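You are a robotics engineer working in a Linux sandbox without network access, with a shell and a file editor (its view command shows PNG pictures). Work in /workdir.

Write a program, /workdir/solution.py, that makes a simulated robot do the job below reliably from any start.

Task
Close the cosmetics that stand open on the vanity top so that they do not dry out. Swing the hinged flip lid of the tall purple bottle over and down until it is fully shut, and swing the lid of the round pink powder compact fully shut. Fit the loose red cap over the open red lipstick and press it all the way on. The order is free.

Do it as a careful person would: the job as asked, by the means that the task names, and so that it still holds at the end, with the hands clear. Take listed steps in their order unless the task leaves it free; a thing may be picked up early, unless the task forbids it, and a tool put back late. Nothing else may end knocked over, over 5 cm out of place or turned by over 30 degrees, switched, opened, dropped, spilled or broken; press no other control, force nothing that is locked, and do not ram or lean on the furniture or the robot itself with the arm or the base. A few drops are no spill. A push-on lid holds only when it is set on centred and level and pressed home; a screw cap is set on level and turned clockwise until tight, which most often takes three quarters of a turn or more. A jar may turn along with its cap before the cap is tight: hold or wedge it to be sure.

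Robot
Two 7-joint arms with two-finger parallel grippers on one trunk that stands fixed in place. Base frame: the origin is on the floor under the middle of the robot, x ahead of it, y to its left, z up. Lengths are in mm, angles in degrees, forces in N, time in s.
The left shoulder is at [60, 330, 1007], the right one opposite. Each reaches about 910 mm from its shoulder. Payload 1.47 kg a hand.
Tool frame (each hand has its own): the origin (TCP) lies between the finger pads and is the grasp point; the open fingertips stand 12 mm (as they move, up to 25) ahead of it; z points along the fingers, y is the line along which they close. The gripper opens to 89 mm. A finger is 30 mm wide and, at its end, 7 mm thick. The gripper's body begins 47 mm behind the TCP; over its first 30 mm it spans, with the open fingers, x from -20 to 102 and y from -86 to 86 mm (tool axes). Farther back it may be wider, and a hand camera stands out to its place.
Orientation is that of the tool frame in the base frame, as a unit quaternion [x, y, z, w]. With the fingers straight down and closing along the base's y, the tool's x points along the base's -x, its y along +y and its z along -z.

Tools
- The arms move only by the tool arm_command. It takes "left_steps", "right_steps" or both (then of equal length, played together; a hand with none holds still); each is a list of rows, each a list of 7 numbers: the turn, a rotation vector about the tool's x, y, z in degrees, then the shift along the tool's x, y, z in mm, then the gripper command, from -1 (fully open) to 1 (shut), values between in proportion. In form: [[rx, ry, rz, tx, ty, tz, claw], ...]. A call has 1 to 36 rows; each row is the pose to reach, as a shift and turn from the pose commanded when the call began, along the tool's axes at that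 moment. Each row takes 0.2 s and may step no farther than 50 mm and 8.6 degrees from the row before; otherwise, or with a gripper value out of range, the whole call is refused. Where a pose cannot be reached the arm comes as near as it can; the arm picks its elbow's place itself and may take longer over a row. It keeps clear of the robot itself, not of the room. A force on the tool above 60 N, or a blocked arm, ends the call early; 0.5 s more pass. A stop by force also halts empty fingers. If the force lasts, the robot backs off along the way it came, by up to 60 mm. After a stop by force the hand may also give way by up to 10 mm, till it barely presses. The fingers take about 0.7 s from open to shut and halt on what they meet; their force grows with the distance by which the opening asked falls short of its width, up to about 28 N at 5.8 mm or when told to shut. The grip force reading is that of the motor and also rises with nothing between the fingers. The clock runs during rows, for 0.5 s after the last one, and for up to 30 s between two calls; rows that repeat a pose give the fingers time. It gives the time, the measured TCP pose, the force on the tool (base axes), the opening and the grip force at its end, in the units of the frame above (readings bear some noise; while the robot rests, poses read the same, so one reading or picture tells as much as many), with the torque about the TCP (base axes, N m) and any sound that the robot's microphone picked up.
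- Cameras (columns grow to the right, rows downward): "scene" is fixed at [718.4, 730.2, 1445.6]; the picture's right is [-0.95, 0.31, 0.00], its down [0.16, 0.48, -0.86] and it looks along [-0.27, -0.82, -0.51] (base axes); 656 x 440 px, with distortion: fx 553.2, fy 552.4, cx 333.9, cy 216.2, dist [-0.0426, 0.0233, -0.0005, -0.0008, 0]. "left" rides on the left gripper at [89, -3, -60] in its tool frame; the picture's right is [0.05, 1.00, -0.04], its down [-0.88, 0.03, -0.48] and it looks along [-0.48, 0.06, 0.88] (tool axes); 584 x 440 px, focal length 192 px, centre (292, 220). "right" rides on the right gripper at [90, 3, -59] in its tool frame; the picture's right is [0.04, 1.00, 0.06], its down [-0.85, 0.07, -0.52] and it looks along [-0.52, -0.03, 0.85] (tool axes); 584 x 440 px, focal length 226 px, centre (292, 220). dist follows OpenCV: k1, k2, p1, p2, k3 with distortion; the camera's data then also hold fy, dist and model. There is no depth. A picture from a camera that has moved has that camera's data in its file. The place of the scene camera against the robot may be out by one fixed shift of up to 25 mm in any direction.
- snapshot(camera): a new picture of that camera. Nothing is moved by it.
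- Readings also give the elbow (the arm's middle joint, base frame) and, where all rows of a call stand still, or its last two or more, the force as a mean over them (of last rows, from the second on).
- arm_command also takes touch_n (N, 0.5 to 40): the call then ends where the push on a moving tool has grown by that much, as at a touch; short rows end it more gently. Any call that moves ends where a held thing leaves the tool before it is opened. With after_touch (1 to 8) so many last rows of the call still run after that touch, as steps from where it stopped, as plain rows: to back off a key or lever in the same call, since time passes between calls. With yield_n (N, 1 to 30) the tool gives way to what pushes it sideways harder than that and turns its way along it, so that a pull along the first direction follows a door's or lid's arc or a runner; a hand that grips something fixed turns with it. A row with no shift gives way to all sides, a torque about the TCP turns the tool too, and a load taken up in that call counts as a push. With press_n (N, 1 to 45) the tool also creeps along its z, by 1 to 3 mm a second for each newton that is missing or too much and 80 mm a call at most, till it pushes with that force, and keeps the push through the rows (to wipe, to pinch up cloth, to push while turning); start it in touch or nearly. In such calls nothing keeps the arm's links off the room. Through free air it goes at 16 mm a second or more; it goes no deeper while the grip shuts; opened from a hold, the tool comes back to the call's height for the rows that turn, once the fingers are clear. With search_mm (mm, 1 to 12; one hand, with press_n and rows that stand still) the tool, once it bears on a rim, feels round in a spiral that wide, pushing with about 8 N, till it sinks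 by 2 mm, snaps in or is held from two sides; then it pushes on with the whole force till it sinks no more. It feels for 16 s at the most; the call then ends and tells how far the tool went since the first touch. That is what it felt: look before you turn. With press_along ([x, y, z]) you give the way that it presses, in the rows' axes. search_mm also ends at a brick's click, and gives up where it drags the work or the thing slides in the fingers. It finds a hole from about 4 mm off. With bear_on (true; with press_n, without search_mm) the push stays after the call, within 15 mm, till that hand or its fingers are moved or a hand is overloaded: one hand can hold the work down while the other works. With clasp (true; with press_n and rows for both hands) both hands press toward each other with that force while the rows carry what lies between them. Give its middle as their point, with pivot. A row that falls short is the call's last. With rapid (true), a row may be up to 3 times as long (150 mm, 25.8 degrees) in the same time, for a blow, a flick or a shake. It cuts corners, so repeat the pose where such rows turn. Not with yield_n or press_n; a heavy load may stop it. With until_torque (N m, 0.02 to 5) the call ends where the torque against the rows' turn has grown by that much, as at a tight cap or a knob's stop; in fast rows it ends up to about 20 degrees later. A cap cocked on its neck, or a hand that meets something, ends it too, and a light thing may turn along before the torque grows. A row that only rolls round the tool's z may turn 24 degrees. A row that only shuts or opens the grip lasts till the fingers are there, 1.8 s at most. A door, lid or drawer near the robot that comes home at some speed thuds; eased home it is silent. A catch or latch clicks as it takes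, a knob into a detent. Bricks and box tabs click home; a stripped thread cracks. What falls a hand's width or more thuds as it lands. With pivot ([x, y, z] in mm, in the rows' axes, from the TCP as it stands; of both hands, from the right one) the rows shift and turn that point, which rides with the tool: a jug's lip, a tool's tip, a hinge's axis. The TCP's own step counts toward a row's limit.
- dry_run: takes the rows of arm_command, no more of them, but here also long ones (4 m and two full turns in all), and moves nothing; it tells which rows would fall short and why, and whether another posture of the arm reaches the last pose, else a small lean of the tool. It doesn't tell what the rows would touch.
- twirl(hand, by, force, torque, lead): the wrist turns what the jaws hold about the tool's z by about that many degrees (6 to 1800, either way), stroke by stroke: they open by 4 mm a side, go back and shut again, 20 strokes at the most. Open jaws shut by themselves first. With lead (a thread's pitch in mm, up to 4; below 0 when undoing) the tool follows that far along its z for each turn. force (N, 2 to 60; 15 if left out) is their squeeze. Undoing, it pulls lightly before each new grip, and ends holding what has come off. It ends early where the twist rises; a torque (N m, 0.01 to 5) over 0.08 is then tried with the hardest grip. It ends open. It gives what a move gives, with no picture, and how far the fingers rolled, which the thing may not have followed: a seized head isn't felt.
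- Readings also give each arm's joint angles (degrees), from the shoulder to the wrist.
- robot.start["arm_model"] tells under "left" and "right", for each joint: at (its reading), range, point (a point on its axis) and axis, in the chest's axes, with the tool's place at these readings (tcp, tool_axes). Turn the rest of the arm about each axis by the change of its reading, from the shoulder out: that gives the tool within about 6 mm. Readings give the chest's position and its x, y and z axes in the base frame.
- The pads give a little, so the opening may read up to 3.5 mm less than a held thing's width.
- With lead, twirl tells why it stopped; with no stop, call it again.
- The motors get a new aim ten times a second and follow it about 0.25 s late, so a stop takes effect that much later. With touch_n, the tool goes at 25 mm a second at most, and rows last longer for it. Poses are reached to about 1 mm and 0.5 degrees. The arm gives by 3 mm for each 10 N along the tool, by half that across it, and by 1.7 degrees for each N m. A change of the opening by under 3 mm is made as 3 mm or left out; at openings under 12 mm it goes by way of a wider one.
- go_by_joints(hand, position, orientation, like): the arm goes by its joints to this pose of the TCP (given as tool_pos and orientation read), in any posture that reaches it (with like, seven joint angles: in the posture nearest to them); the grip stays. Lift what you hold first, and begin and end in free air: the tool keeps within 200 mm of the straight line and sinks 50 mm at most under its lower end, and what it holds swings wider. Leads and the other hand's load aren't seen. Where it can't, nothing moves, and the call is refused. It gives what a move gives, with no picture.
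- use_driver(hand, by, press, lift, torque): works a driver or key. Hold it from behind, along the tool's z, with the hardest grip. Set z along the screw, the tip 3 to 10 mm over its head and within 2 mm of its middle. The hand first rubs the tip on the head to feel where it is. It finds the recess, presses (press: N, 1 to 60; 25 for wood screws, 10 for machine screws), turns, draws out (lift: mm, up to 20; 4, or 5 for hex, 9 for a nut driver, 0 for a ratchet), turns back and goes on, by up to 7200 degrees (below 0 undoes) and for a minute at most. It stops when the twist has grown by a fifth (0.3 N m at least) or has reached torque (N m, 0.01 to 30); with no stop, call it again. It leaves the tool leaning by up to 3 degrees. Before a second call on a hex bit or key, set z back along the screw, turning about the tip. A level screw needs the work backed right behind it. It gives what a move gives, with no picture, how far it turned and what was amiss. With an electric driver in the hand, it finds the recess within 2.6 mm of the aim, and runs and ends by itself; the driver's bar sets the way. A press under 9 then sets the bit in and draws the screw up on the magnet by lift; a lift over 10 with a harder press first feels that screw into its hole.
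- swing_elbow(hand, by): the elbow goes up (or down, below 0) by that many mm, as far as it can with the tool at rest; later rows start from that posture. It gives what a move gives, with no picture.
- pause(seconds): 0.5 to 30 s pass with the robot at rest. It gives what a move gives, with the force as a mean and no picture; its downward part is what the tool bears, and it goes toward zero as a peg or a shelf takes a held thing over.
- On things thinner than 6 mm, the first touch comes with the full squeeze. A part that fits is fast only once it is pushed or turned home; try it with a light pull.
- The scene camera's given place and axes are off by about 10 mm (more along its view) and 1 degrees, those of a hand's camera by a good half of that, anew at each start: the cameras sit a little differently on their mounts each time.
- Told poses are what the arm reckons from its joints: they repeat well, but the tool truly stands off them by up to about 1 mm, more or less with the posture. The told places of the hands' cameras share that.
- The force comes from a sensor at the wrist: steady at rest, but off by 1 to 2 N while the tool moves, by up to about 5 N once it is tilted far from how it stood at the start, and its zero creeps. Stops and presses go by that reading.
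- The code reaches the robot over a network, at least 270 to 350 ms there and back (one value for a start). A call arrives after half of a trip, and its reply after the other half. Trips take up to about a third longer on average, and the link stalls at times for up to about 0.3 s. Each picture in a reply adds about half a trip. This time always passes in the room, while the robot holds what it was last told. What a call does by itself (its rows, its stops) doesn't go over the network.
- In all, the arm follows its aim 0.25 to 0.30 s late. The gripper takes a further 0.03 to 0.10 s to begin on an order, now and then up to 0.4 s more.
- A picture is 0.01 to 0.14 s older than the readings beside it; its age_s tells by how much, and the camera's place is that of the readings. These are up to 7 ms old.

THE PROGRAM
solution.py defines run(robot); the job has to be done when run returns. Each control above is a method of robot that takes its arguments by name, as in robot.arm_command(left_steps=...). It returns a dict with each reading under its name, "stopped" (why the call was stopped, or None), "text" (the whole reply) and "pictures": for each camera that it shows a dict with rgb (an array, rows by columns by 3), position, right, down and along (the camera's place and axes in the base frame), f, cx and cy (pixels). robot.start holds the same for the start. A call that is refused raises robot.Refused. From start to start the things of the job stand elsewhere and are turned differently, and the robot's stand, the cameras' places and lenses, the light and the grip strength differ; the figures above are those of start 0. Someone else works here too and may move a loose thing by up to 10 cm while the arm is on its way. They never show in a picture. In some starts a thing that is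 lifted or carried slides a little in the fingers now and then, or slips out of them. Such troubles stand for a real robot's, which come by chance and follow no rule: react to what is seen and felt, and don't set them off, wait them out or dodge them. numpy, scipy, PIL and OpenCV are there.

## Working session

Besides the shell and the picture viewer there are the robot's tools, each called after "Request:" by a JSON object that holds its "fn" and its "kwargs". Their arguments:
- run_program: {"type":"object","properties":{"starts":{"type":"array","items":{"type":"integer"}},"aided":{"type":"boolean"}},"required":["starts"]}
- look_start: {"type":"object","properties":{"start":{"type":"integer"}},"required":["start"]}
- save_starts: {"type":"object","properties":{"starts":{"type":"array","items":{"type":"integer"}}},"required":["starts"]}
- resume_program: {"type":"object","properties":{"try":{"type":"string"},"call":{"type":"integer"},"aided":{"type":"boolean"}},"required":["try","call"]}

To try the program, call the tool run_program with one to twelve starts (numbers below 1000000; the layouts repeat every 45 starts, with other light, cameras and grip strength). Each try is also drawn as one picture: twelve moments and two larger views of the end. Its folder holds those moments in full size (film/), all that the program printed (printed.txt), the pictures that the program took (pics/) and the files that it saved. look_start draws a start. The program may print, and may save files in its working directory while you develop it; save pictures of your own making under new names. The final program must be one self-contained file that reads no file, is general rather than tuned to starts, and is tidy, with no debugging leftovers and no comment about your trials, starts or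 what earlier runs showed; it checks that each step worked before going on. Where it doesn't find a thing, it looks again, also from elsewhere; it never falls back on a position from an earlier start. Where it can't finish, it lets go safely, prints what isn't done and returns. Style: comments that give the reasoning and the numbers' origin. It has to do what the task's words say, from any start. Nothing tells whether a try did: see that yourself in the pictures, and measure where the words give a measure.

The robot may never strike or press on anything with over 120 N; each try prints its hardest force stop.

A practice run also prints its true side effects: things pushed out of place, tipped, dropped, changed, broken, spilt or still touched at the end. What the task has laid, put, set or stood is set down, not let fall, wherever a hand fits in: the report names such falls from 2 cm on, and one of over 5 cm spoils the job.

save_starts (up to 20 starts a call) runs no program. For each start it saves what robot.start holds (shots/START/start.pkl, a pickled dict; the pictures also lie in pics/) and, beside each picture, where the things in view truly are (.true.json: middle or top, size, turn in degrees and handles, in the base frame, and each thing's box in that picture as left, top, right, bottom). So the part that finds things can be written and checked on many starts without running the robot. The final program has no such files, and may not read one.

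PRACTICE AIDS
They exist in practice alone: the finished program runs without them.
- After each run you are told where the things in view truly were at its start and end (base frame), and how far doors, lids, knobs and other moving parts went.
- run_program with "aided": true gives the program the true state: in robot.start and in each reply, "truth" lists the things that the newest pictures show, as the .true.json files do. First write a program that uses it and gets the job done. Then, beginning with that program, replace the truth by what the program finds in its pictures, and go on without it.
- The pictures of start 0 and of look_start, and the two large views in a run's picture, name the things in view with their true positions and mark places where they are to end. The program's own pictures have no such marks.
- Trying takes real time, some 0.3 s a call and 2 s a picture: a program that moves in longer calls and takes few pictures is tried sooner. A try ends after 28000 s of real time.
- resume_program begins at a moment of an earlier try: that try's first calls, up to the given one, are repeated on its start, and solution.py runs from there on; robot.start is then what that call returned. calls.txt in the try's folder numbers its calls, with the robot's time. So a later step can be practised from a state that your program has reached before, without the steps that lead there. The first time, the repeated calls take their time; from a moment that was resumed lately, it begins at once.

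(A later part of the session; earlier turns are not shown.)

```bash
cd /workdir && cat src/b_vision.py
```

```text
# ---------------------------------------------------------------- pictures

def sample(image, pixels):
    """The image's values at fractional pixels of any shape; zero outside the picture."""
    flat = pixels.reshape(-1, 2).astype(np.float32)
    block = np.resize(flat, (len(flat) // 256 + 1, 256, 2))  # remap limits a map's sides
    values = cv2.remap(image, block, None, cv2.INTER_LINEAR)
    return values.reshape(-1, *image.shape[2:])[:len(flat)].reshape(pixels.shape[:-1] + image.shape[2:])


def colour_maps(rgb):
    """How well each pixel suits each thing's colour, from -1 (not) to 1 (surely).

    Log ratios of the channels don't depend on brightness. They are taken against the
    picture's bright parts, the sink and the marble, which removes the colour cast. White and
    tan both have a magenta value near 0; the compact has 0.25 to 0.6, the bottle about 1.
    """
    r, g, b = np.moveaxis(np.log(cv2.GaussianBlur(rgb, (0, 0), 0.7) + 8), -1, 0)
    unclipped = rgb.max(-1) < 248
    bright = unclipped & (g >= np.percentile(g[unclipped], 70))
    red, blue = r - g, b - g
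    magenta = red + 0.85 * blue
    magenta -= np.median(magenta[bright])
    bluer = blue - np.median(blue[bright])
    red -= np.percentile(red[bright], 20)
    blue -= np.percentile(blue[bright], 80)

    def all_of(*margins):
        return np.clip(np.min(margins, 0), -1, 1).astype(np.float32)

    pink = all_of((magenta - 0.1) / 0.06, (0.9 - red) / 0.15, (red - blue + 0.08) / 0.06, (r - np.log(70)) / 0.2)
    # Where red is overexposed, pink is merely bluer than tan. If green is overexposed too
    # it may as well be white, so it counts for little.
    washed = all_of((r - np.log(250)) / 0.03, (bluer - 0.1) / 0.05, (0.9 - red) / 0.15,
                    np.maximum((np.log(258) - g) / 0.12, 0.2))
    any_red = all_of((magenta - 0.25) / 0.12, (red - 0.3) / 0.1, (0.45 * red - blue) / 0.1)
    return {"purple": all_of((blue - 0.2) / 0.1, (red - 0.05) / 0.1, (blue - red + 0.05) / 0.1),
            "pink": np.maximum(pink, washed),
            "red": any_red,
            "deep red": all_of(any_red, np.maximum((red - 0.7) / 0.2, 0.4))}  # shaded pink is red too, but pale


class View:
    """One picture of the hand camera, with the place it was taken from."""

    def __init__(self, picture, pose, opening, mount):
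        self.rgb = picture["rgb"].astype(np.float32)
        self.f = picture["f"]
        self.centre = np.array([picture["cx"], picture["cy"]]) - 0.5  # in array indices
        told = np.column_stack([picture["right"], picture["down"], picture["along"]])
        self.told = np.array(picture["position"], float), Rotation.from_matrix(told).as_matrix()
        self.pose = pose
        self.set_mount(mount)
        self.free = self.beside_hand(opening)
        self.colours = colour_maps(self.rgb)
        # The blue channel best tells white sink from tan marble, and marble from floor.
        self.light = self.rgb[..., 2] / float(np.percentile(self.rgb[..., 2], 95) + 1)

    def set_mount(self, mount):
        """Correct the told place by a turn and a shift in the camera's own axes."""
        self.origin = self.told[0] + self.told[1] @ mount[3:]
        self.axes = self.told[1] @ rotation(mount[:3])

    def project(self, points):
        local = (points - self.origin) @ self.axes
        return local[..., :2] / np.maximum(local[..., 2:], 5.0) * self.f + self.centre

    def hull(self, points):
        """The outline of a convex solid: its pixels and the indices of the points on it."""
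        pixels = self.project(points)
        order = cv2.convexHull(pixels.astype(np.float32), returnPoints=False)[:, 0]
        return pixels[order], order

    def paint(self, image, points, value, corner=0):
        outline = np.round((self.hull(points)[0] - corner) * 16).astype(np.int32)
        cv2.fillConvexPoly(image, outline, value, shift=4)

    def hide(self, points, margin):
        """Leave a solid, with a margin in pixels, out of what the picture is taken to show."""
        mask = np.zeros(self.free.shape, np.uint8)
        self.paint(mask, points, 1)
        self.free = self.free * (1 - cv2.dilate(mask, np.ones((2 * margin + 1,) * 2, np.uint8)))

    def beside_hand(self, opening):
        """1 where the picture shows the room, 0 on the hand."""
        position, axes = self.pose
        hand = np.zeros(self.rgb.shape[:2], np.uint8)
        for box in hand_boxes(opening)[:11]:
            self.paint(hand, corners(*box) @ axes.T + position, 1)
        # Black beside the boxes is finger too. A cap in the hand's shadow is as dark, but red.
        red, green, blue = np.moveaxis(cv2.blur(self.rgb, (3, 3)), -1, 0)
        hand |= cv2.dilate(hand, np.ones((25, 25), np.uint8)) & (np.maximum(red, blue) < 62) & (red < 1.6 * green + 8)
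        return 1 - cv2.dilate(hand, np.ones((5, 5), np.uint8)).astype(np.float32)


class Camera:
    """Takes the pictures and learns from them how the camera truly sits on its mount.

    Two rays to the same feature of the room must meet. The mount's error is the turn and
    shift that makes them do so over all pairs of pictures.
    """

    def __init__(self, arm):
        self.arm = arm
        self.mount = np.zeros(6)
        self.views, self.features, self.pairs = [], [], []
        self.sift = cv2.SIFT_create(1200, contrastThreshold=0.015)

    def look(self):
        self.arm.settle()
        picture = self.arm.call("snapshot", camera="left")["pictures"]["left"]
        return self.add(View(picture, self.arm.pose, self.arm.opening, self.mount))

    def add(self, view):
        # Twenty pictures pin the mount down as well as the arm's own precision allows.
        if len(self.views) < 20 and self.match(view) and self.pairs:
            spread = np.array([0.6, 0.6, 0.6, 6, 6, 6])  # the stated error of a hand camera
            self.mount = least_squares(lambda m: np.r_[self.misses(m, self.pairs) / 0.3, m / spread / 2],
                                       self.mount, loss="cauchy", x_scale=spread, max_nfev=20).x
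            for each in self.views:
                each.set_mount(self.mount)
        return view

    def match(self, view):
        """Pair this picture's features with those of the last few; False if it has too few."""
        grey = cv2.cvtColor(view.rgb.astype(np.uint8), cv2.COLOR_RGB2GRAY)
        points, looks = self.sift.detectAndCompute(grey, view.free.astype(np.uint8))
        if len(points) < 20:
            return False
        pixels = np.array([p.pt for p in points]) - 0.25  # SIFT's upscaling shifts them so
        rays = np.c_[(pixels - view.centre) / view.f, np.ones(len(pixels))]
        looks = np.sqrt(looks / looks.sum(1, keepdims=True))
        for old, (old_rays, old_looks) in zip(self.views[-5:], self.features[-5:]):
            unlike = np.sqrt(np.maximum(2 - 2 * looks @ old_looks.T, 0))
            best, second = np.partition(unlike, 1, axis=1)[:, :2].T
            a, b = rays[best < 0.8 * second], old_rays[unlike.argmin(1)[best < 0.8 * second]]
            if np.linalg.norm(view.origin - old.origin) > 20 and len(a):
                # What stays put in the picture belongs to the hand.
                good = (abs(self.misses(self.mount, [(view, a, old, b)])) < 6) & (abs(a - b).max(1) > 0.02)
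                self.pairs.append((view, a[good], old, b[good]))
        self.views.append(view)
        self.features.append((rays, looks))
        return True

    @staticmethod
    def misses(mount, pairs):
        """By how many pixels paired rays miss each other (the Sampson distance)."""
        out = []
        for one, a, two, b in pairs:
            one.set_mount(mount)
            two.set_mount(mount)
            essential = one.axes.T @ np.cross(two.origin - one.origin, two.axes.T).T
            line_a, line_b = b @ essential.T, a @ essential
            slope = np.linalg.norm(np.c_[line_a[:, :2], line_b[:, :2]], axis=1)
            out.append(one.f * (a * line_a).sum(1) / slope)
        return np.concatenate(out)


# ---------------------------------------------------------------- the vanity

class Vanity:
    """The vanity top, found by its front and right edges and by the rim of its sink.

    Its own axes start at the front right corner: x to the back, y to the left, z up. The
    furniture's sizes were measured in pictures.
    """
    DEPTH, WIDTH = 549, 934
    SINK, SINK_RADII = np.array([263, 493]), np.array([205, 262])

    def __init__(self, x, y, z, yaw):
        self.origin, self.yaw, self.axes = np.array([x, y, z]), yaw, rotation(UP * yaw)

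    def to_base(self, points):
        return np.asarray(points) @ self.axes.T + self.origin

    def from_base(self, points):
        return (points - self.origin) @ self.axes

    @classmethod
    def edge_pairs(cls, gap):
        """Points that far to the lighter and to the darker side of the top's edges."""
        a = np.arange(0, 360, 5)
        circle = np.c_[cos(a), sin(a)]
        front, right = np.arange(10, 800, 12), np.arange(10, 400, 8)
        points = np.vstack([cls.SINK + cls.SINK_RADII * circle, np.c_[0 * front, front], np.c_[right, 0 * right]])
        lighter = np.vstack([-unit(circle / cls.SINK_RADII), [[1, 0]] * len(front), [[0, 1]] * len(right)])
        return np.pad([points + gap * lighter, points - gap * lighter], ((0, 0), (0, 0), (0, 1)))

    @classmethod
    def find(cls, views):
        """Slide the outline over plan views at all counter heights, then refine; None if absent."""
        cell, half = 10, 85
        x, y = np.meshgrid(np.arange(-400, 1400, cell), np.arange(-800, 1700, cell), indexing="ij")
        candidates = []
        for z in range(760, 901, 20):
            plan = np.dstack([x, y, np.full(x.shape, z)])
            pixels = [v.project(plan) for v in views]
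            seen = np.array([sample(v.free, p) for v, p in zip(views, pixels)])
            light = np.array([np.maximum(sample(v.light, p), 0.25) for v, p in zip(views, pixels)])
            light = ((seen * light).sum(0) + 0.005) / (seen.sum(0) + 0.01)
            for yaw in range(-90, 91, 3):
                cells = np.round(cls.edge_pairs(12) @ rotation(UP * yaw).T / cell).astype(int) + half
                kernel = np.zeros((2 * half + 1,) * 2, np.float32)
                np.add.at(kernel, (cells[..., 0], cells[..., 1]), [[1], [-1]])
                score = cv2.filter2D(light, -1, kernel, borderType=cv2.BORDER_REPLICATE)
                candidates.append(cls(x.flat[score.argmax()], y.flat[score.argmax()], z, yaw))
        candidates.sort(key=lambda rough: -rough.contrast(views, 12))
        vanity = max((rough.refined(views) for rough in candidates[:3]), key=lambda fine: fine.contrast(views, 3))
        return vanity if vanity.contrast(views, 6) > 0.3 else None

    def contrast(self, views, gap):
        """Near 1 if the pictures are lighter on the right side of every edge, near 0 by chance."""
        points, total, count = self.to_base(self.edge_pairs(gap)), 0, 50
        for view in views:
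            pixels = view.project(points)
            seen, (lighter, darker) = sample(view.free, pixels).min(0), sample(view.light, pixels)
            total, count = total + seen @ np.tanh((lighter - darker) / 0.2), count + seen.sum()
        return total / count

    def refined(self, views, height=None):
        """The best fit close by, at the given height if that is known."""
        def placed(p):
            return Vanity(p[0], p[1], p[2] if height is None else height, p[3])

        place = np.r_[self.origin, self.yaw]
        for gap in (12, 6, 3):
            simplex = place + gap * np.vstack([np.zeros(4), np.diag([1, 1, 1, 0.15])])
            place = minimize(lambda p: -placed(p).contrast(views, gap), place, method="Nelder-Mead",
                             options={"initial_simplex": simplex, "xatol": 0.2, "maxfev": 200}).x
        return placed(place)

    def solids(self):
        """The top and what stands round the work, as (middle, axes, half sizes, corner radius)."""
        boxes = [
            ((0, self.DEPTH), (0, self.WIDTH), (-800, 0)),  # the vanity
            ((88, 126), (-64, -26), (-800, 352)),  # towel rack, front post
            ((448, 486), (-64, -26), (-800, 352)),  # towel rack, back post
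            ((126, 448), (-69, -22), (-800, 292)),  # towel
            ((275, self.DEPTH), (120, 260), (0, 172)),  # room for the short pump bottle
            ((378, self.DEPTH), (35, 185), (0, 217)),  # room for the lotion
            ((392, self.DEPTH), (185, 345), (0, 230)),  # room for the soap
            ((290, self.DEPTH), (410, 580), (0, 150)),  # tap
            ((330, self.DEPTH), (600, self.WIDTH), (0, 450)),  # vase, tumbler and bottles
            ((self.DEPTH - 20, 800), (-300, 1200), (0, 1200)),  # mirror and wall
        ]
        return [(self.to_base(np.mean(b, 1)), self.axes, np.ptp(b, axis=1) / 2, 0) for b in boxes] + [
            (self.to_base([*self.SINK, 0]), self.axes, np.r_[self.SINK_RADII, 12], 205)]  # sink's rim


# ---------------------------------------------------------------- the things

def inside(outline, pixels, margin=0.0):
    """Which pixels lie in a convex outline that is grown by the margin."""
    side = np.roll(outline, -1, 0) - outline
    outward = unit(side[:, ::-1] * [1, -1] + 1e-9)
    return (pixels @ outward.T - (outline * outward).sum(1)).max(1) < margin


class Thing:
    """A model made of convex parts, each in the thing's colour or not, and its fitted state.

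    The state is the foot's x, y and z, a heading, an angle (of the lid, or of leaning) and a
    size in percent over the sizes below, which were measured in close pictures.
    """
    name = colour = search_colour = None
    rules_out = ()  # things that can't be there as well as this one
    SPREAD = np.array([10, 10, 2, 15, 15, 0.5])  # how far a fit may plausibly change the state

    def __init__(self, foot, heading=0.0, angle=0.0, size=0.0):
        self.state = np.array([*foot, heading, angle, size], float)

    foot = property(lambda self: self.state[:3].copy())
    spot = foot  # the point of the top that its middle is over
    heading = property(lambda self: self.state[3])
    angle = property(lambda self: self.state[4])
    scale = property(lambda self: 1 + self.state[5] / 100)

    def shape(self, angle):
        """The parts in the thing's own axes, as (points, has the thing's colour)."""
        raise NotImplementedError

    def parts(self, state=None):
        state = self.state if state is None else state
        axes = rotation(UP * state[3]) * (1 + state[5] / 100)
        return [(points @ axes.T + state[:3], coloured) for points, coloured in self.shape(state[4])]

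    def solid(self, middle, half_sizes, lean=0.0):
        """A box with fully rounded upright corners, which serves for cylinders too."""
        half_sizes = np.array(half_sizes) * self.scale
        return middle, rotation(UP * self.heading) @ rotation([0, lean, 0]), half_sizes, min(half_sizes[:2])

    @staticmethod
    def far_to_near(parts, view):
        return np.argsort([-np.linalg.norm(points.mean(0) - view.origin) for points, _ in parts])

    def evidence(self, view, others=()):
        """The colour map's values wherever this picture should show the thing's colour."""
        parts = self.parts()
        pixels = view.project(np.vstack([points for points, _ in parts]))
        low = np.maximum(pixels.min(0), 0).astype(int)
        high = np.minimum(pixels.max(0) + 2, view.free.shape[::-1]).astype(int)
        if (high <= low).any():
            return np.zeros(0)
        mask = np.zeros((high - low)[::-1], np.uint8)
        for k in self.far_to_near(parts, view):
            view.paint(mask, parts[k][0], int(parts[k][1]), low)
        for other in others:
            for points, _ in other.parts():
                view.paint(mask, points, 0, low)
        window = np.s_[low[1]:high[1], low[0]:high[0]]
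        return view.colours[self.colour][window][mask * view.free[window] > 0]

    def is_missing(self, view, others):
        """Whether its place is in plain sight, yet holds next to none of its colour."""
        points = np.vstack([points for points, _ in self.parts()])
        if sample(view.free, view.project(points)).mean() < 0.7:
            return False
        seen = self.evidence(view, others)
        return len(seen) > 80 and (seen > 0).mean() < 0.15

    def score(self, views):
        """The area in square mm by which right colour outweighs wrong, with an allowance for glints."""
        return sum((self.evidence(v) + 0.25).sum() * (np.linalg.norm(v.origin - self.foot) / v.f) ** 2 for v in views)

    def borders(self, view, others):
        """Spots where the picture should show the colour end: each lies between two of the
        model's points, by a share, and has a normal that points away from the colour."""
        parts = self.parts()
        first = np.cumsum([0] + [len(points) for points, _ in parts])
        hulls = [view.hull(points) for points, _ in parts]
        foreign = [view.hull(points)[0] for other in others for points, _ in other.parts()]
        order, out = list(self.far_to_near(parts, view)), []
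        for rank, k in enumerate(order):
            outline, index = hulls[k]
            side = np.roll(outline, -1, 0) - outline
            run = np.r_[0, np.cumsum(np.linalg.norm(side, axis=1))]
            spots = np.interp(np.arange(0, run[-1], max(1.5, run[-1] / 80)), run, np.arange(len(run)))
            edge = np.minimum(spots.astype(int), len(side) - 1)
            share = spots - edge
            pixels, normals = outline[edge] + side[edge] * share[:, None], unit(side[edge, ::-1] * [1, -1] + 1e-9)
            behind = np.zeros(len(pixels), bool)
            for j in order[:rank]:
                behind[inside(hulls[j][0], pixels + 1.5 * normals)] = parts[j][1]
            keep = (behind != parts[k][1]) & (sample(view.free, pixels + normals) > 0.99)
            for cover in [hulls[j][0] for j in order[rank + 1:]] + foreign:
                keep &= ~inside(cover, pixels, 1.5)
            ends = first[k] + np.c_[index[edge], np.roll(index, -1)[edge]]
            out.append((ends[keep], share[keep], normals[keep] * (1 if parts[k][1] else -1)))
        return [np.concatenate(column) for column in zip(*out)]

    @classmethod
    def measure(cls, view, pixels, normals, reach):
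        """How far along each normal the colour truly ends, and where it clearly does."""
        along = np.arange(-reach - 2, reach + 2.1, 0.5)
        line = pixels[:, None] + normals[:, None] * along[:, None]
        suits = sample(view.colours[cls.colour], line)
        drop = sum(suits[:, 4 - k:len(along) - 4 - k] - suits[:, 4 + k:len(along) - 4 + k] for k in (1, 2, 3, 4)) / 4
        rough = along[4:-4][(drop - 0.3 * abs(along[4:-4]) / reach).argmax(1)]
        # Colour is blurrier than brightness, so the steepest change close by gives the exact spot.
        change = np.linalg.norm(np.gradient(sample(view.rgb, line), axis=1), axis=2)
        weight = change ** 3 * np.exp(-((along - rough[:, None]) / 2) ** 4) + 1e-9
        return weight @ along / weight.sum(1), drop.max(1) > 0.6

    def fit(self, views, others=(), spread=None, reaches=(6, 4, 2, 2)):
        """Move the model's outlines onto the pictures'; gives the share that then agrees."""
        spread = self.SPREAD if spread is None else np.maximum(spread, 1e-4)
        start, change = self.state.copy(), np.zeros(7)

        def pixels_of(points, view, ends, share):
            pair = view.project(points[ends])
            return pair[:, 0] + (pair[:, 1] - pair[:, 0]) * share[:, None]

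        def errors(change):
            # The seventh unknown, in half pixels, takes up what blur adds all round an outline.
            points = np.vstack([p for p, _ in self.parts(start + change[:6] * spread)])
            return np.concatenate([((pixels_of(points, view, ends, share) - seen) * normals).sum(1)
                                   for view, ends, share, normals, seen in marks]) + change[6] / 2

        def misfit(change):
            # Far misses are damped. Neighbouring spots err alike, so ten count as one.
            slack = reach / 5
            return np.r_[np.arctan(errors(change) / slack / 2) * 2 / np.sqrt(10), change]

        for reach in reaches:
            marks, expected = [], 0
            points = np.vstack([p for p, _ in self.parts()])
            for view in views:
                ends, share, normals = self.borders(view, others)
                if len(ends):
                    pixels = pixels_of(points, view, ends, share)
                    offset, clear = self.measure(view, pixels, normals, reach)
                    seen = pixels + normals * offset[:, None]
                    marks.append((view, ends[clear], share[clear], normals[clear], seen[clear]))
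                    expected += len(ends)
            if expected < 10:
                return 0.0
            change = least_squares(misfit, change, max_nfev=15).x
            self.state = start + change[:6] * spread
        return (abs(errors(change)) < 1.2).sum() / expected

    @classmethod
    def guesses(cls, foot):
        """The states worth trying at a spot where the colour was seen."""
        return [cls(foot)]

    def twins(self, views, count):
        """Things of this kind and size on the same spot, in the states that suit the pictures best."""
        twins = self.guesses(self.spot)
        for twin in twins:
            twin.state[5] = self.state[5]
        return sorted(twins, key=lambda twin: -twin.score(views))[:count]

    @classmethod
    def spots(cls, views, vanity, others):
        """The few spots of the top above which the pictures show most of this colour."""
        x, y = np.meshgrid(np.arange(0, vanity.DEPTH - 30, 4), np.arange(0, vanity.WIDTH, 4))
        feet, views = vanity.to_base(np.dstack([x, y, 0 * x])), [copy.copy(view) for view in views]
        for view, other in itertools.product(views, others):
            for points, _ in other.parts():
                view.hide(points, 2)
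        votes = cls.votes(lambda height: sum(
            sample(np.maximum(v.colours[cls.search_colour], 0) * v.free, v.project(feet + UP * height)) for v in views))
        out = []
        while len(out) < 4 and votes.max() > 0.07 * len(views):
            out.append(feet.reshape(-1, 3)[votes.argmax()])
            votes[np.linalg.norm(feet - out[-1], axis=2) < 22] = 0
        return out


class Lidded(Thing):
    """A thing with a round lid. Its heading points from its middle to the hinge."""
    HINGE = RADIUS = LENGTH = THICKNESS = HALF_BODY = PUSH_AT = ANGLES = BODY = LID = None

    def shape(self, angle):
        swing = rotation([0, angle, 0])
        return self.BODY + [((points - self.HINGE) @ swing.T + self.HINGE, c) for points, c in self.LID]

    def lid_frame(self, angle):
        """The hinge's place, the way from it along the lid, and the lid's outer normal."""
        back = level(self.heading)
        hinge = self.foot + (back * self.HINGE[0] + UP * self.HINGE[2]) * self.scale
        return hinge, UP * sin(angle) - back * cos(angle), back * sin(angle) + UP * cos(angle)

    def solids(self):
        """The body and the lid."""
        hinge, along, normal = self.lid_frame(self.angle)
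        middle = hinge + (along * self.LENGTH + normal * self.THICKNESS) / 2 * self.scale
        return [self.solid(self.foot + UP * self.HALF_BODY[2] * self.scale, self.HALF_BODY),
                self.solid(middle, (self.LENGTH / 2, self.RADIUS, self.THICKNESS / 2), self.angle)]

    @classmethod
    def guesses(cls, foot):
        return [cls(foot, heading, angle) for heading in range(0, 360, 12) for angle in cls.ANGLES]


class Bottle(Lidded):
    name, colour, search_colour = "bottle", "purple", "purple"
    HINGE, HALF_BODY = np.array([16.5, 0, 178]), (23, 37, 89)
    RADIUS, LENGTH, THICKNESS = 16.2, 37, 6.8  # the lid; its length takes in the thumb tab
    PUSH_AT = 33  # from the hinge: the root of the tab, which is still above the bottle's foot
    ANGLES = (0, 40, 80, 115, 135)
    BODY = [(np.vstack([rings((36, 2), (36, 137), (26.5, 155)) * [0.625, 1, 1], rings((13, 160))]), True),
            (rings((RADIUS, 161), (RADIUS, 178)), True)]
    LID = [(rings((RADIUS, 178.6), (RADIUS, 184.8)), True), (corners((-21, -14), (-5, 5), (181, 184.8)), True)]

    @staticmethod
    def votes(seen_at):
        return cv2.GaussianBlur(seen_at(10) + seen_at(140) + 2 * seen_at(170), (0, 0), 2) / 4


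class Compact(Lidded):
    name, colour, search_colour = "compact", "pink", "pink"
    HINGE, HALF_BODY = np.array([36.2, 0, 10.3]), (36, 36, 5)
    RADIUS, LENGTH, THICKNESS = 36, 72, 7.5
    PUSH_AT = 66  # from the hinge: as far out as the fingertips surely stay on the lid
    ANGLES = (0, 25, 50, 75, 95, 112)
    SPREAD = np.array([10, 10, 2, 15, 15, 3.0])
    BODY = [(rings((34, 0), (36, 3), (36, 8.5), (34, 10)), True), (rings((29.3, 10.2)), False)]  # pan, powder
    LID = [(rings((34, 10.4), (36, 12), (36, 14.5), (34, 17.6)), True), (rings((30, 10.2)), False)]  # shell, mirror

    @staticmethod
    def votes(seen_at):
        radius = 4 * np.hypot(*np.mgrid[-12:13, -12:13])
        rim, around = abs(radius - 33) < 3.5, abs(radius - 45) < 3.5
        return cv2.filter2D(seen_at(10), -1, rim / rim.sum() - 0.5 * around / around.sum())


class Lipstick(Thing):
    name, colour, search_colour = "lipstick", "red", "deep red"
    rules_out = ("capped lipstick",)
    RADIUS, SEAT, RIM, HEIGHT = 10.1, 29, 45.5, 66  # the cap's seat, the gold sleeve's rim, the tip
    PARTS = [(rings((RADIUS, 0), (RADIUS, SEAT)), True), (rings((6, SEAT), (6, RIM)), False),
             (rings((5.5, RIM), (4.5, 58), (2.8, 63), (1.5, HEIGHT)), True)]

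    def shape(self, angle):
        return self.PARTS

    def solids(self):
        return [self.solid(self.foot + UP * top / 2 * self.scale, (radius, radius, top / 2))
                for radius, top in ((self.RADIUS, self.SEAT), (7, self.HEIGHT))]

    @staticmethod
    def votes(seen_at):
        return cv2.GaussianBlur(seen_at(8) + seen_at(16), (0, 0), 1.2) / 2


class Cap(Thing):
    """The lipstick's cap. Its foot is the middle of its mouth; it leans toward its heading."""
    name, colour, search_colour = "cap", "red", "deep red"
    rules_out = ("capped lipstick",)
    RADIUS, HEIGHT = 10.3, 43
    SPREAD = np.array([10, 10, 2, 15, 1, 0.5])
    TUBE = rings((RADIUS, 0), (RADIUS, HEIGHT))

    def shape(self, angle):
        return [(self.TUBE @ rotation([0, angle, 0]).T, True)]

    @property
    def axis(self):
        return level(self.heading) * sin(self.angle) + UP * cos(self.angle)

    lying = property(lambda self: self.angle > 45)
    middle = property(lambda self: self.foot + self.axis * self.HEIGHT / 2)
    spot = property(lambda self: self.middle - UP * self.RADIUS if self.lying else self.foot)

    def solids(self):
        return [self.solid(self.middle, (self.RADIUS, self.RADIUS, self.HEIGHT / 2), self.angle)]

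    @classmethod
    def lying_on(cls, spot, heading):
        return cls(spot + UP * cls.RADIUS - level(heading) * cls.HEIGHT / 2, heading, 90)

    @classmethod
    def guesses(cls, foot):
        """It stands on its mouth or, after a fall, lies on its side."""
        return [cls(foot)] + [cls.lying_on(foot + level(heading) * along, heading)
                              for heading in range(0, 180, 15) for along in (-10, 0, 10)]


class Capped(Thing):
    """The lipstick with its cap on. In place of an angle it has the gap left under the cap."""
    name, colour, search_colour = "capped lipstick", "red", "deep red"
    rules_out = ("lipstick", "cap")
    gap = Thing.angle

    def shape(self, gap):
        return [Lipstick.PARTS[0], (Cap.TUBE + UP * (Lipstick.SEAT + max(gap, -2)), True)]

    @property
    def top(self):
        return self.foot + UP * (Lipstick.SEAT + self.gap + Cap.HEIGHT)

    def solids(self):
        return [self.solid((self.foot + self.top) / 2, (Cap.RADIUS, Cap.RADIUS, (self.top - self.foot)[2] / 2))]

    @classmethod
    def guesses(cls, foot):
        return [cls(foot, angle=gap) for gap in (0, Lipstick.RIM - Lipstick.SEAT)]
```

```bash
cd /workdir && cat src/c_motion.py src/d_worker.py
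```

```text
# ---------------------------------------------------------------- the arm

SHOULDER = np.array([60.0, 330.0, 1007.0])


class Arm:
    """Moves one hand through absolute poses and keeps its latest readings."""

    def __init__(self, robot, side):
        self.robot, self.side = robot, side
        self.asked_opening = FULL_OPENING
        self.clicked = False
        self.read(robot.start)

    def call(self, control, **arguments):
        try:
            return getattr(self.robot, control)(**arguments)
        except self.robot.Refused as refusal:
            raise Setback(f"{control} was refused: {refusal}") from refusal

    def read(self, reply):
        def get(name):
            return np.array(reply[f"{self.side}_{name}"], float)

        self.pose = get("tool_pos"), Rotation.from_quat(get("orientation")).as_matrix()
        self.wrench = np.r_[get("wrist_force"), 1000 * get("torque")]
        self.opening, self.joints = float(get("gripper_width")), get("joint angles")
        self.clicked |= any(line.startswith("heard") and ("click" in line or "snap" in line)
                            for line in reply["text"].splitlines())
        return reply

    def rows(self, poses, commanded=None):
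        """Rows count from the commanded pose; with no load, the measured one stands in for it."""
        position, axes = commanded or self.pose
        claw = 1 - 2 * self.asked_opening / FULL_OPENING
        return {f"{self.side}_steps": [np.r_[turn_between(axes, r), (p - position) @ axes, claw].tolist()
                                       for p, r in poses]}

    def command(self, poses, commanded=None, **options):
        return self.read(self.call("arm_command", **self.rows(poses, commanded), **options))

    def can_follow(self, poses):
        return "would fall short" not in self.call("dry_run", **self.rows(poses))["text"]

    def follow(self, poses, step=35.0, **options):
        """Go through the poses; True if a touch that was asked for ended the move."""
        path = subdivide([self.pose] + poses, step, 7.5)
        for first in range(0, len(path), 36):
            reply = self.command(path[first:first + 36], **options)
            if reply["stopped"] and "as was asked" in reply["stopped"]:
                return True
            if reply["stopped"]:
                raise Setback(reply["stopped"])
        if np.linalg.norm(self.pose[0] - path[-1][0]) > 8:
            raise Setback("the arm fell short")
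        return False

    def feel_down(self, pose):
        """Creep toward the pose until something bears the hand; False if nothing does. The force
        reading wanders in motion, so a touch counts only when it recurs at the same height."""
        last = np.inf
        while self.follow([pose], step=2, touch_n=2.5):
            if self.pose[0][2] > last - 1:
                return True
            last = self.pose[0][2]
        return False

    def go_by_joints(self, pose, like):
        self.read(self.call("go_by_joints", hand=self.side, position=pose[0].tolist(), like=like.tolist(),
                            orientation=Rotation.from_matrix(pose[1]).as_quat().tolist()))

    def settle(self):
        """The hand still creeps by half a millimetre when a move's reply comes."""
        self.read(self.call("pause", seconds=0.5))

    def set_opening(self, opening):
        if opening != self.asked_opening:
            self.asked_opening = opening
            self.command([self.pose])

    def press(self, limit, travel=8):
        """From a touch, press down harder by stages until a click, the limit of force or that
        of travel; then take the load off. Gives the last load read, as force and torque.

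        The arm is a soft, skew spring of about 1 N/mm: aimed straight down it would wander off
        sideways and tip the work over. So each stage aims along the give that the last one showed.
        """
        touch, rest = self.pose, self.wrench
        aim, borne = touch, 0
        give = np.array([0, 0, 0, 0, 0, -0.7])  # turn and shift for each newton

        def loaded(force):
            return np.r_[touch[0][:2], self.pose[0][2]] + give[3:] * force, touch[1] @ rotation(give[:3] * force)

        for force in np.linspace(7, limit, round(limit / 7)):
            if np.linalg.norm(give[3:]) * force < 33:
                poses, borne = [loaded((borne + force) / 2), loaded(force)], force
            else:
                # An arm left 40 mm short of its aim counts as blocked, so deeper pushes are brief.
                poses = [loaded(borne + (force - borne) * share) for share in (0, 0.5, 1, 1, 1, 0.5, 0)]
            aim = self.pose if self.command(poses, aim)["stopped"] else poses[-1]
            load = self.wrench - rest
            if self.clicked or touch[0][2] - self.pose[0][2] > travel:
                break
            if load[2] > 0.4 * borne:
                give = np.r_[turn_between(self.pose[1], aim[1]), aim[0] - self.pose[0]] / load[2]
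        self.command(subdivide([aim, loaded(0)], 8, 4), aim)
        return load


class Chain:
    """The left arm's kinematics, worked out for many postures at once."""

    def __init__(self, start):
        model, chest = start["arm_model"]["left"], np.array(start["chest axes"])
        self.at, self.limits = np.array(model["at"]), np.array(model["range"]).T
        self.points = np.array([*model["point"], model["tcp"]]) @ chest + start["chest position"]
        self.axes = unit(np.array(model["axis"]) @ chest)
        self.tool = Rotation.from_matrix((np.array(model["tool_axes"]) @ chest).T).as_matrix()

    def place(self, joints):
        """The joints' points followed by the TCP, the joints' axes, and the tool's axes."""
        turns = Rotation.from_rotvec(((joints - self.at)[..., None] * self.axes).reshape(-1, 3), degrees=True)
        frames = np.stack(list(itertools.accumulate(turns.as_matrix().reshape(-1, 7, 3, 3).swapaxes(0, 1), np.matmul)))
        links = np.einsum("jnab,jb->nja", frames, np.diff(self.points, axis=0))
        points = self.points[0] + np.pad(links, ((0, 0), (1, 0), (0, 0))).cumsum(1)
        return points, np.einsum("jnab,jb->nja", frames, self.axes), frames[-1] @ self.tool

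    def toward(self, joints, poses, steps):
        """Bring each posture to its pose by the least joint motion, which is what the robot does."""
        positions, axes = stacked(poses)
        for _ in range(steps):
            points, spins, tool = self.place(joints)
            # Lengths count in units of 300 mm, about a link, to weigh as much as radians.
            miss = np.c_[(positions - points[:, -1]) / 300,
                         Rotation.from_matrix(axes @ tool.swapaxes(1, 2)).as_rotvec()]
            effect = np.dstack([np.cross(spins, points[:, -1:] - points[:, :-1]) / 300, spins])
            damped = effect.swapaxes(1, 2) @ effect + 1e-3 * np.eye(6)
            change = np.degrees(effect @ np.linalg.solve(damped, miss[..., None]))[..., 0]
            joints = joints + change / np.maximum(abs(change).max(1, keepdims=True) / 20, 1)
        return joints

    def natural(self, poses):
        """Postures for the poses, come to from facing them with the elbow up."""
        return self.toward(np.array([[-heading_of(p - SHOULDER), -10, 0, 100, 0, 60, 0] for p, _ in poses]), poses, 16)

    def along(self, joints, path):
        """The postures that the arm passes through when it follows a finely divided path."""
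        postures = itertools.accumulate(path, lambda last, pose: self.toward(last, [pose], 2), initial=joints[None])
        return np.vstack(list(postures)[1:])

    def strain(self, joints, poses):
        """Below 0 when easy. Over 1 when the pose is missed, the arm (649 mm from shoulder to
        wrist) all but straight, a joint within 5 degrees of its end or the wrist about to flip."""
        points = self.place(joints)[0]
        return np.max([np.linalg.norm(points[:, -1] - stacked(poses)[0], axis=1) - 1,
                       (np.linalg.norm(points[:, 5] - points[:, 0], axis=1) - 590) / 50,
                       (30 - abs(np.clip(joints, *self.limits)[:, None] - self.limits).min((1, 2))) / 25,
                       (abs(joints[:, 4]) - 60) / 60], axis=0)

    def room(self, joints, solids):
        """The distance from the solids of forearm and wrist, taken as a string of 55 mm balls."""
        points, spins, tool = self.place(joints)
        elbow, wrist, tcp = points[:, 3], points[:, 5], points[:, 7]
        balls = [elbow + (wrist - elbow) * share for share in np.linspace(0, 1, 8)]
        balls += [wrist + spins[:, 5] * aside for aside in (-35, 35)]
        balls += [tcp - tool[:, :, 2] * behind for behind in (150, 190, 230, 260)]
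        return distances(np.stack(balls, 1), solids).min(1) - 55


# ---------------------------------------------------------------- keeping clear

def surface_points(box, spacing):
    ticks = [np.linspace(low, high, int((high - low) / spacing) + 2) for low, high in box]
    grid = np.array(list(itertools.product(*ticks)))
    return grid[((grid == grid.min(0)) | (grid == grid.max(0))).any(1)]


@functools.lru_cache(maxsize=None)
def hand_points(opening):
    return np.vstack([surface_points(box, 14) for box in hand_boxes(opening)])


def distances(points, solids):
    """Each point's distance from the nearest solid; 0 inside one."""
    flat = points.reshape(-1, 3).T.astype(np.float32)
    least = np.inf
    for middle, frame, half_sizes, rounding in solids:
        local = frame.T.astype(np.float32) @ flat - (middle @ frame).astype(np.float32)[:, None]
        x, y, z = np.maximum(abs(local) - np.float32(half_sizes - [rounding, rounding, 0])[:, None], 0)
        least = np.minimum(least, np.maximum(np.sqrt(x * x + y * y) - float(rounding), 0) ** 2 + z * z)
    return np.sqrt(least).reshape(points.shape[:-1])


def hand_room(poses, solids, opening, load=()):
    """For each pose, the distance from the solids of the hand and of the points it carries."""
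    positions, axes = stacked(poses)
    local = np.vstack([hand_points(round(opening)), *load])
    return distances(local @ axes.swapaxes(1, 2) + positions[:, None], solids).min(1)


# ---------------------------------------------------------------- looking and getting about

# One way to do a step: the hand's poses for it, and those that the arm must be able to go on to.
Plan = collections.namedtuple("Plan", "cost poses note sequel", defaults=[None, []])


def recognise(views, vanity, found, expected):
    """Add the things that the pictures show on the vanity to those found, by name."""
    for kinds in ((Bottle,), (Compact,), (Lipstick, Cap, Capped)):
        # A shut lid looks much alike all round, so in doubt a thing is as it was expected.
        candidates = [(1.15, copy.deepcopy(thing)) for thing in expected if isinstance(thing, kinds)]
        wanted = [kind for kind in kinds if not found.keys() & {kind.name, *kind.rules_out}]
        for foot, kind in itertools.product(kinds[0].spots(views, vanity, found.values()), wanted):
            rough = kind(foot).twins(views, 1)[0]
            if rough.fit(views, found.values(), reaches=(6, 4)) > 0.25:
                candidates += [(1, twin) for twin in rough.twins(views, 4)]
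        ranked = []
        for favour, thing in candidates:
            agreement = thing.fit(views, found.values())
            if agreement > 0.42:
                ranked.append((favour * agreement ** 2 * thing.score(views), thing))
        for merit, thing in sorted(ranked, key=lambda pair: -pair[0]):
            taken = any(distances(thing.solids()[0][0], other.solids()) < 8 for other in found.values())
            if merit > 0 and not taken and not found.keys() & {thing.name, *thing.rules_out}:
                found[thing.name] = thing


class Worker:
    """Knows where things stand and takes the left hand among them."""

    def __init__(self, robot):
        self.robot = robot
        self.arm, self.chain = Arm(robot, "left"), Chain(robot.start)
        self.camera = Camera(self.arm)
        self.ahead = heading_of(self.arm.pose[0] - SHOULDER)  # the hand starts out toward the work
        self.vanity = None
        self.things = {}
        self.caught = set()  # the things whose catch was heard or felt to take
        self.hold = None  # how the cap sits in the fingers while they have it
        self.slides = 0  # how often the cap was put down again for having slid
        self.wary = True  # whether one picture is enough to call a thing moved

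    @property
    def load(self):
        return [self.hold.points] if self.hold else []

    def others(self, *these):
        return [thing for thing in self.things.values() if thing not in these]

    def solids(self, *without):
        return self.vanity.solids() + [s for thing in self.others(*without) for s in thing.solids()]

    def lookout(self, radius=470, swing=0, turn=0, tilt=40):
        """A pose 240 mm above the shoulder, which is higher than all that stands on a vanity."""
        return SHOULDER + level(self.ahead + swing) * radius + UP * 240, tool_axes(self.ahead + turn, tilt)

    def unwind(self):
        """Go to the lookout in the natural posture, however the joints were wound up; True if done."""
        try:
            self.arm.go_by_joints(self.lookout(), self.chain.natural([self.lookout()])[0])
        except Setback:
            return False
        return True

    def find_vanity(self):
        """Swing the idle arm aside, and look round from above until the vanity is made out."""
        idle = Arm(self.robot, "right")
        idle.settle()
        with contextlib.suppress(Setback):  # part of the way may be enough
            idle.follow([(np.array([330.0, -470.0, 1290.0]), tool_axes(120, 0))], step=45)
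        raised = [(np.r_[self.arm.pose[0][:2], 1280], self.arm.pose[1])]
        if self.arm.can_follow(raised):
            self.arm.follow(raised)
        self.unwind()
        views = []
        for place in ((), (540, 12, -30, 40), (520, -12, 15, 25), (430, 25, 25, 30), (430, -25, -25, 30)):
            if self.arm.can_follow([self.lookout(*place)]):
                self.arm.follow([self.lookout(*place)])
                views.append(self.camera.look())
                self.vanity = Vanity.find(views) if len(views) >= 3 else None
                if self.vanity:
                    return
        raise Setback("the vanity was not found")

    def rated(self, plans, solids, opening, least=4.0):
        """The workable plans, those first that are roomy, in easy reach and kind to the wrist."""
        if not plans:
            return []
        costs, rooms = np.zeros(len(plans)), np.full(len(plans), 30.0)
        alive, joints = np.arange(len(plans)), self.chain.natural([plan.poses[0] for plan in plans])
        count = len(plans[0].poses)
        for k in sorted({1 % count, *np.linspace(0, count - 1, 8).round().astype(int)}):
            poses = [plans[i].poses[k] for i in alive]
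            joints = self.chain.toward(joints, poses, 5)
            strain = self.chain.strain(joints, poses)
            room = np.minimum(self.chain.room(joints, solids), hand_room(poses, solids, opening, self.load))
            awkward = (joints[:, 6] / 120) ** 2 + np.clip((25 - joints[:, 5]) / 30, 0, 1.5)  # twisted, bent back
            costs[alive] = np.maximum(costs[alive], np.maximum(strain, 0) ** 2 + awkward)
            rooms[alive] = np.minimum(rooms[alive], room)
            good = (strain <= 1) & (room >= least)
            alive, joints = alive[good], joints[good]
            if not good.any():
                return []
        plans = [plans[i]._replace(cost=plans[i].cost + costs[i] + 30 / rooms[i]) for i in alive]
        return sorted(plans, key=lambda plan: plan.cost)

    def route(self, poses, margin):
        """The shortest of some simple ways to the first pose that is clear and leaves the arm
        able to follow the other poses; None if there is none."""
        start, goal, solids = self.arm.pose, poses[0], self.solids()
        hub = self.vanity.to_base([100, 230, 300])

        def ways_out(pose):
            over = UP * max(hub[2] - pose[0][2], 0)
            back = -unit(pose[1][:, 2] * [1, 1, 0] + 1e-6)
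            aside = self.vanity.axes[:, 1]  # away from the towel rack
            return [[]] + [[shifted(pose, by)] for by in (
                UP * 60, UP * 60 + back * 60, UP * 60 + aside * 50, UP * 70 + back * 150,
                over, over + back * 100, over + aside * 100)]

        def length(way):
            return np.linalg.norm(np.diff(stacked([start] + way)[0], axis=0), axis=1).sum()

        def roomy(path, room):
            # Keep the margin, or as much of it as can be gained since leaving a tight spot.
            gone = np.linalg.norm(stacked(path)[0][:, None] - [start[0], goal[0]], axis=2)
            return (room >= np.minimum((room[[0, -1]] - 2 + 0.1 * gone).min(1), margin)).all()

        middles = [[], [(hub, tool_axes(heading_of(hub - SHOULDER), 25))]]
        ways = [a + m + b + [goal] for a in ways_out(start) for m in middles for b in ways_out(goal)]
        failures = collections.Counter()
        for way in sorted(ways, key=length):
            # If the arm can't follow a few ways of one kind, it won't follow their likes either.
            kind = any(position is hub for position, _ in way)
            path = [start] + subdivide([start] + way, 15, 6)
            if failures[kind] >= 3 or not roomy(path, hand_room(path, solids, self.arm.opening, self.load)):
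                continue
            whole = path + subdivide(poses, 15, 6)
            joints = self.chain.along(self.arm.joints, whole)
            strain, room = self.chain.strain(joints, whole), self.chain.room(joints, solids)
            if (strain.max() <= max(strain[0], 1) + 0.06 and room.min() >= min(room[0] - 1, 3)
                    and roomy(path, room[:len(path)]) and self.arm.can_follow(way + poses[1::3] + poses[-1:])):
                return way
            failures[kind] += 1
        return None

    def go_to_first(self, plans):
        """Go to the first pose of the first plan that there is a way to; gives it, or None."""
        for plan in plans[:12]:
            way = self.route(plan.poses + plan.sequel, 25) or self.route(plan.poses + plan.sequel, 10)
            if way:
                self.arm.follow([pose for pose in way for _ in range(2)])  # a repeat keeps the corner
                return plan
        return None

    def start_best(self, plans, solids, opening, least=4.0):
        """Go to the first pose of the best plan, by way of the lookout if need be; gives the plan."""
        if opening < self.arm.asked_opening:
            self.arm.set_opening(opening)
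        plans = self.rated(plans, solids, opening, least)
        plan = self.go_to_first([plan for plan in plans if plan.cost < plans[0].cost + 1.5])
        if plans and not plan:
            self.withdraw()
            plan = self.go_to_first(plans)
        if not plan:
            raise Setback("there is no clear way for the hand")
        return plan

    def withdraw(self):
        """Rise out of the work until a swing of the joints to the lookout is clear, and make it."""
        home, solids = self.chain.natural([self.lookout()])[0], self.solids()
        if abs(self.arm.joints - home).max() < 5:
            return
        start = self.arm.pose
        inward = unit((self.lookout()[0] - start[0]) * [1, 1, 0] + 1e-6)
        for height, back in itertools.product((300, 380, 230), (0, 60, 120, 200, 300)):
            pose = shifted(start, UP * max(self.vanity.origin[2] + height - start[0][2], 0) + inward * back)
            risen = self.chain.along(self.arm.joints, subdivide([self.arm.pose, pose], 30, 6))[-1]
            swing = np.linspace(risen, home, 20)
            points, _, axes = self.chain.place(swing)
            room = hand_room(list(zip(points[:, -1], axes)), solids, self.arm.opening, self.load)
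            clear = min(*room, *self.chain.room(swing, solids)) > 50
            if clear and self.go_to_first([Plan(0, [pose])]) and self.unwind():
                return
        if not self.go_to_first([Plan(0, [self.lookout()])]):
            raise Setback("there is no clear way back for the hand")
        self.unwind()

    def look(self):
        view = self.camera.look()
        if self.hold:
            view.hide(self.hold.points @ view.pose[1].T + view.pose[0], 7)
        return view

    def look_from(self, target, offset):
        """Take a picture of the target from an offset (outward, left, up), or from as near
        to that as the hand fits in."""
        ahead = heading_of(target - SHOULDER)
        view = self.camera.views[0]
        lens = (view.origin - view.pose[0]) @ view.pose[1]
        # The picture is free of the fingers round a spot 10 degrees above its middle.
        sight = view.pose[1].T @ view.axes @ [0, -sin(10), cos(10)]
        plans = []
        for outward, higher in ((0, 0), (-20, 40), (40, 30), (-50, 90), (80, 70), (0, 120), (-100, 160), (-180, 160)):
            eye = target + rotation(UP * ahead) @ (np.array(offset) + [outward, 0, higher])
            for turn, tilt in itertools.product(range(-60, 61, 20), range(-5, 76, 10)):
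                axes = tool_axes(ahead + turn, tilt)
                aside = np.degrees(np.linalg.norm(unit(target - eye) - axes @ sight))
                if aside < 28:
                    plans.append(Plan(np.hypot(outward, higher) / 40 + (aside / 25) ** 2, [(eye - axes @ lens, axes)]))
        self.start_best(plans, self.solids(), 0, least=25)
        return self.look()

    def survey(self):
        """Find all the things afresh, from more places while one is missing; True if any has moved."""
        rounds = (([210, 150, 70], [(-160, -20, 290), (-40, 130, 290), (-10, -30, 310)]),
                  ([130, 120, 0], [(-60, 60, 330), (-170, 90, 330), (-70, -60, 340)]),
                  ([200, 350, 0], [(-130, -60, 400), (-60, 120, 400), (0, -40, 420)]))
        found = {}
        for target, offsets in rounds:
            views = [self.look_from(self.vanity.to_base(target), offset) for offset in offsets]
            recognise(views, self.vanity, found, self.things.values())
            if len(found) + len(self.load) + (Capped.name in found) >= 4:
                break
        standing = [thing.foot[2] for thing in found.values() if thing.name != Cap.name]
        if standing:
            self.vanity = self.vanity.refined(views, np.median(standing))
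        before, self.things = self.things, found
        return found.keys() != before.keys() or any(
            np.linalg.norm(found[name].foot - before[name].foot) > 6 for name in found)

    def thing(self, kind):
        if kind.name not in self.things:
            raise Setback(f"the {kind.name} was not found")
        return self.things[kind.name]

    def check_places(self, view):
        """Someone else works here, and may have moved any of the things."""
        for thing in self.things.values():
            if self.wary and thing.is_missing(view, self.others(thing)):
                raise Moved(f"the {thing.name} has moved")

    def inspect(self, thing, height, offsets):
        """Refit a thing to close pictures, taken from these offsets to a point above its foot."""
        views = []
        for offset in offsets:
            views.append(self.look_from(thing.foot + UP * height, offset))
            self.check_places(views[-1])
        if thing.fit(views, self.others(thing), reaches=(10, 6, 3, 2, 2)) < 0.5 and self.wary:
            raise Moved(f"the {thing.name} has moved")
        return views

    def confirm(self, thing):
        """Look once more just before touching a thing."""
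        view = self.look()
        self.check_places(view)
        twin, others = copy.deepcopy(thing), self.others(thing)
        if self.wary and len(thing.borders(view, others)[0]) > 30:
            agreement = twin.fit([view], others, [10, 10, 0, 0, 0, 0], reaches=(10, 5, 2))
            if agreement < 0.35 or np.linalg.norm(twin.foot - thing.foot) > 3.5:
                raise Moved(f"the {thing.name} has moved")
        return view
```

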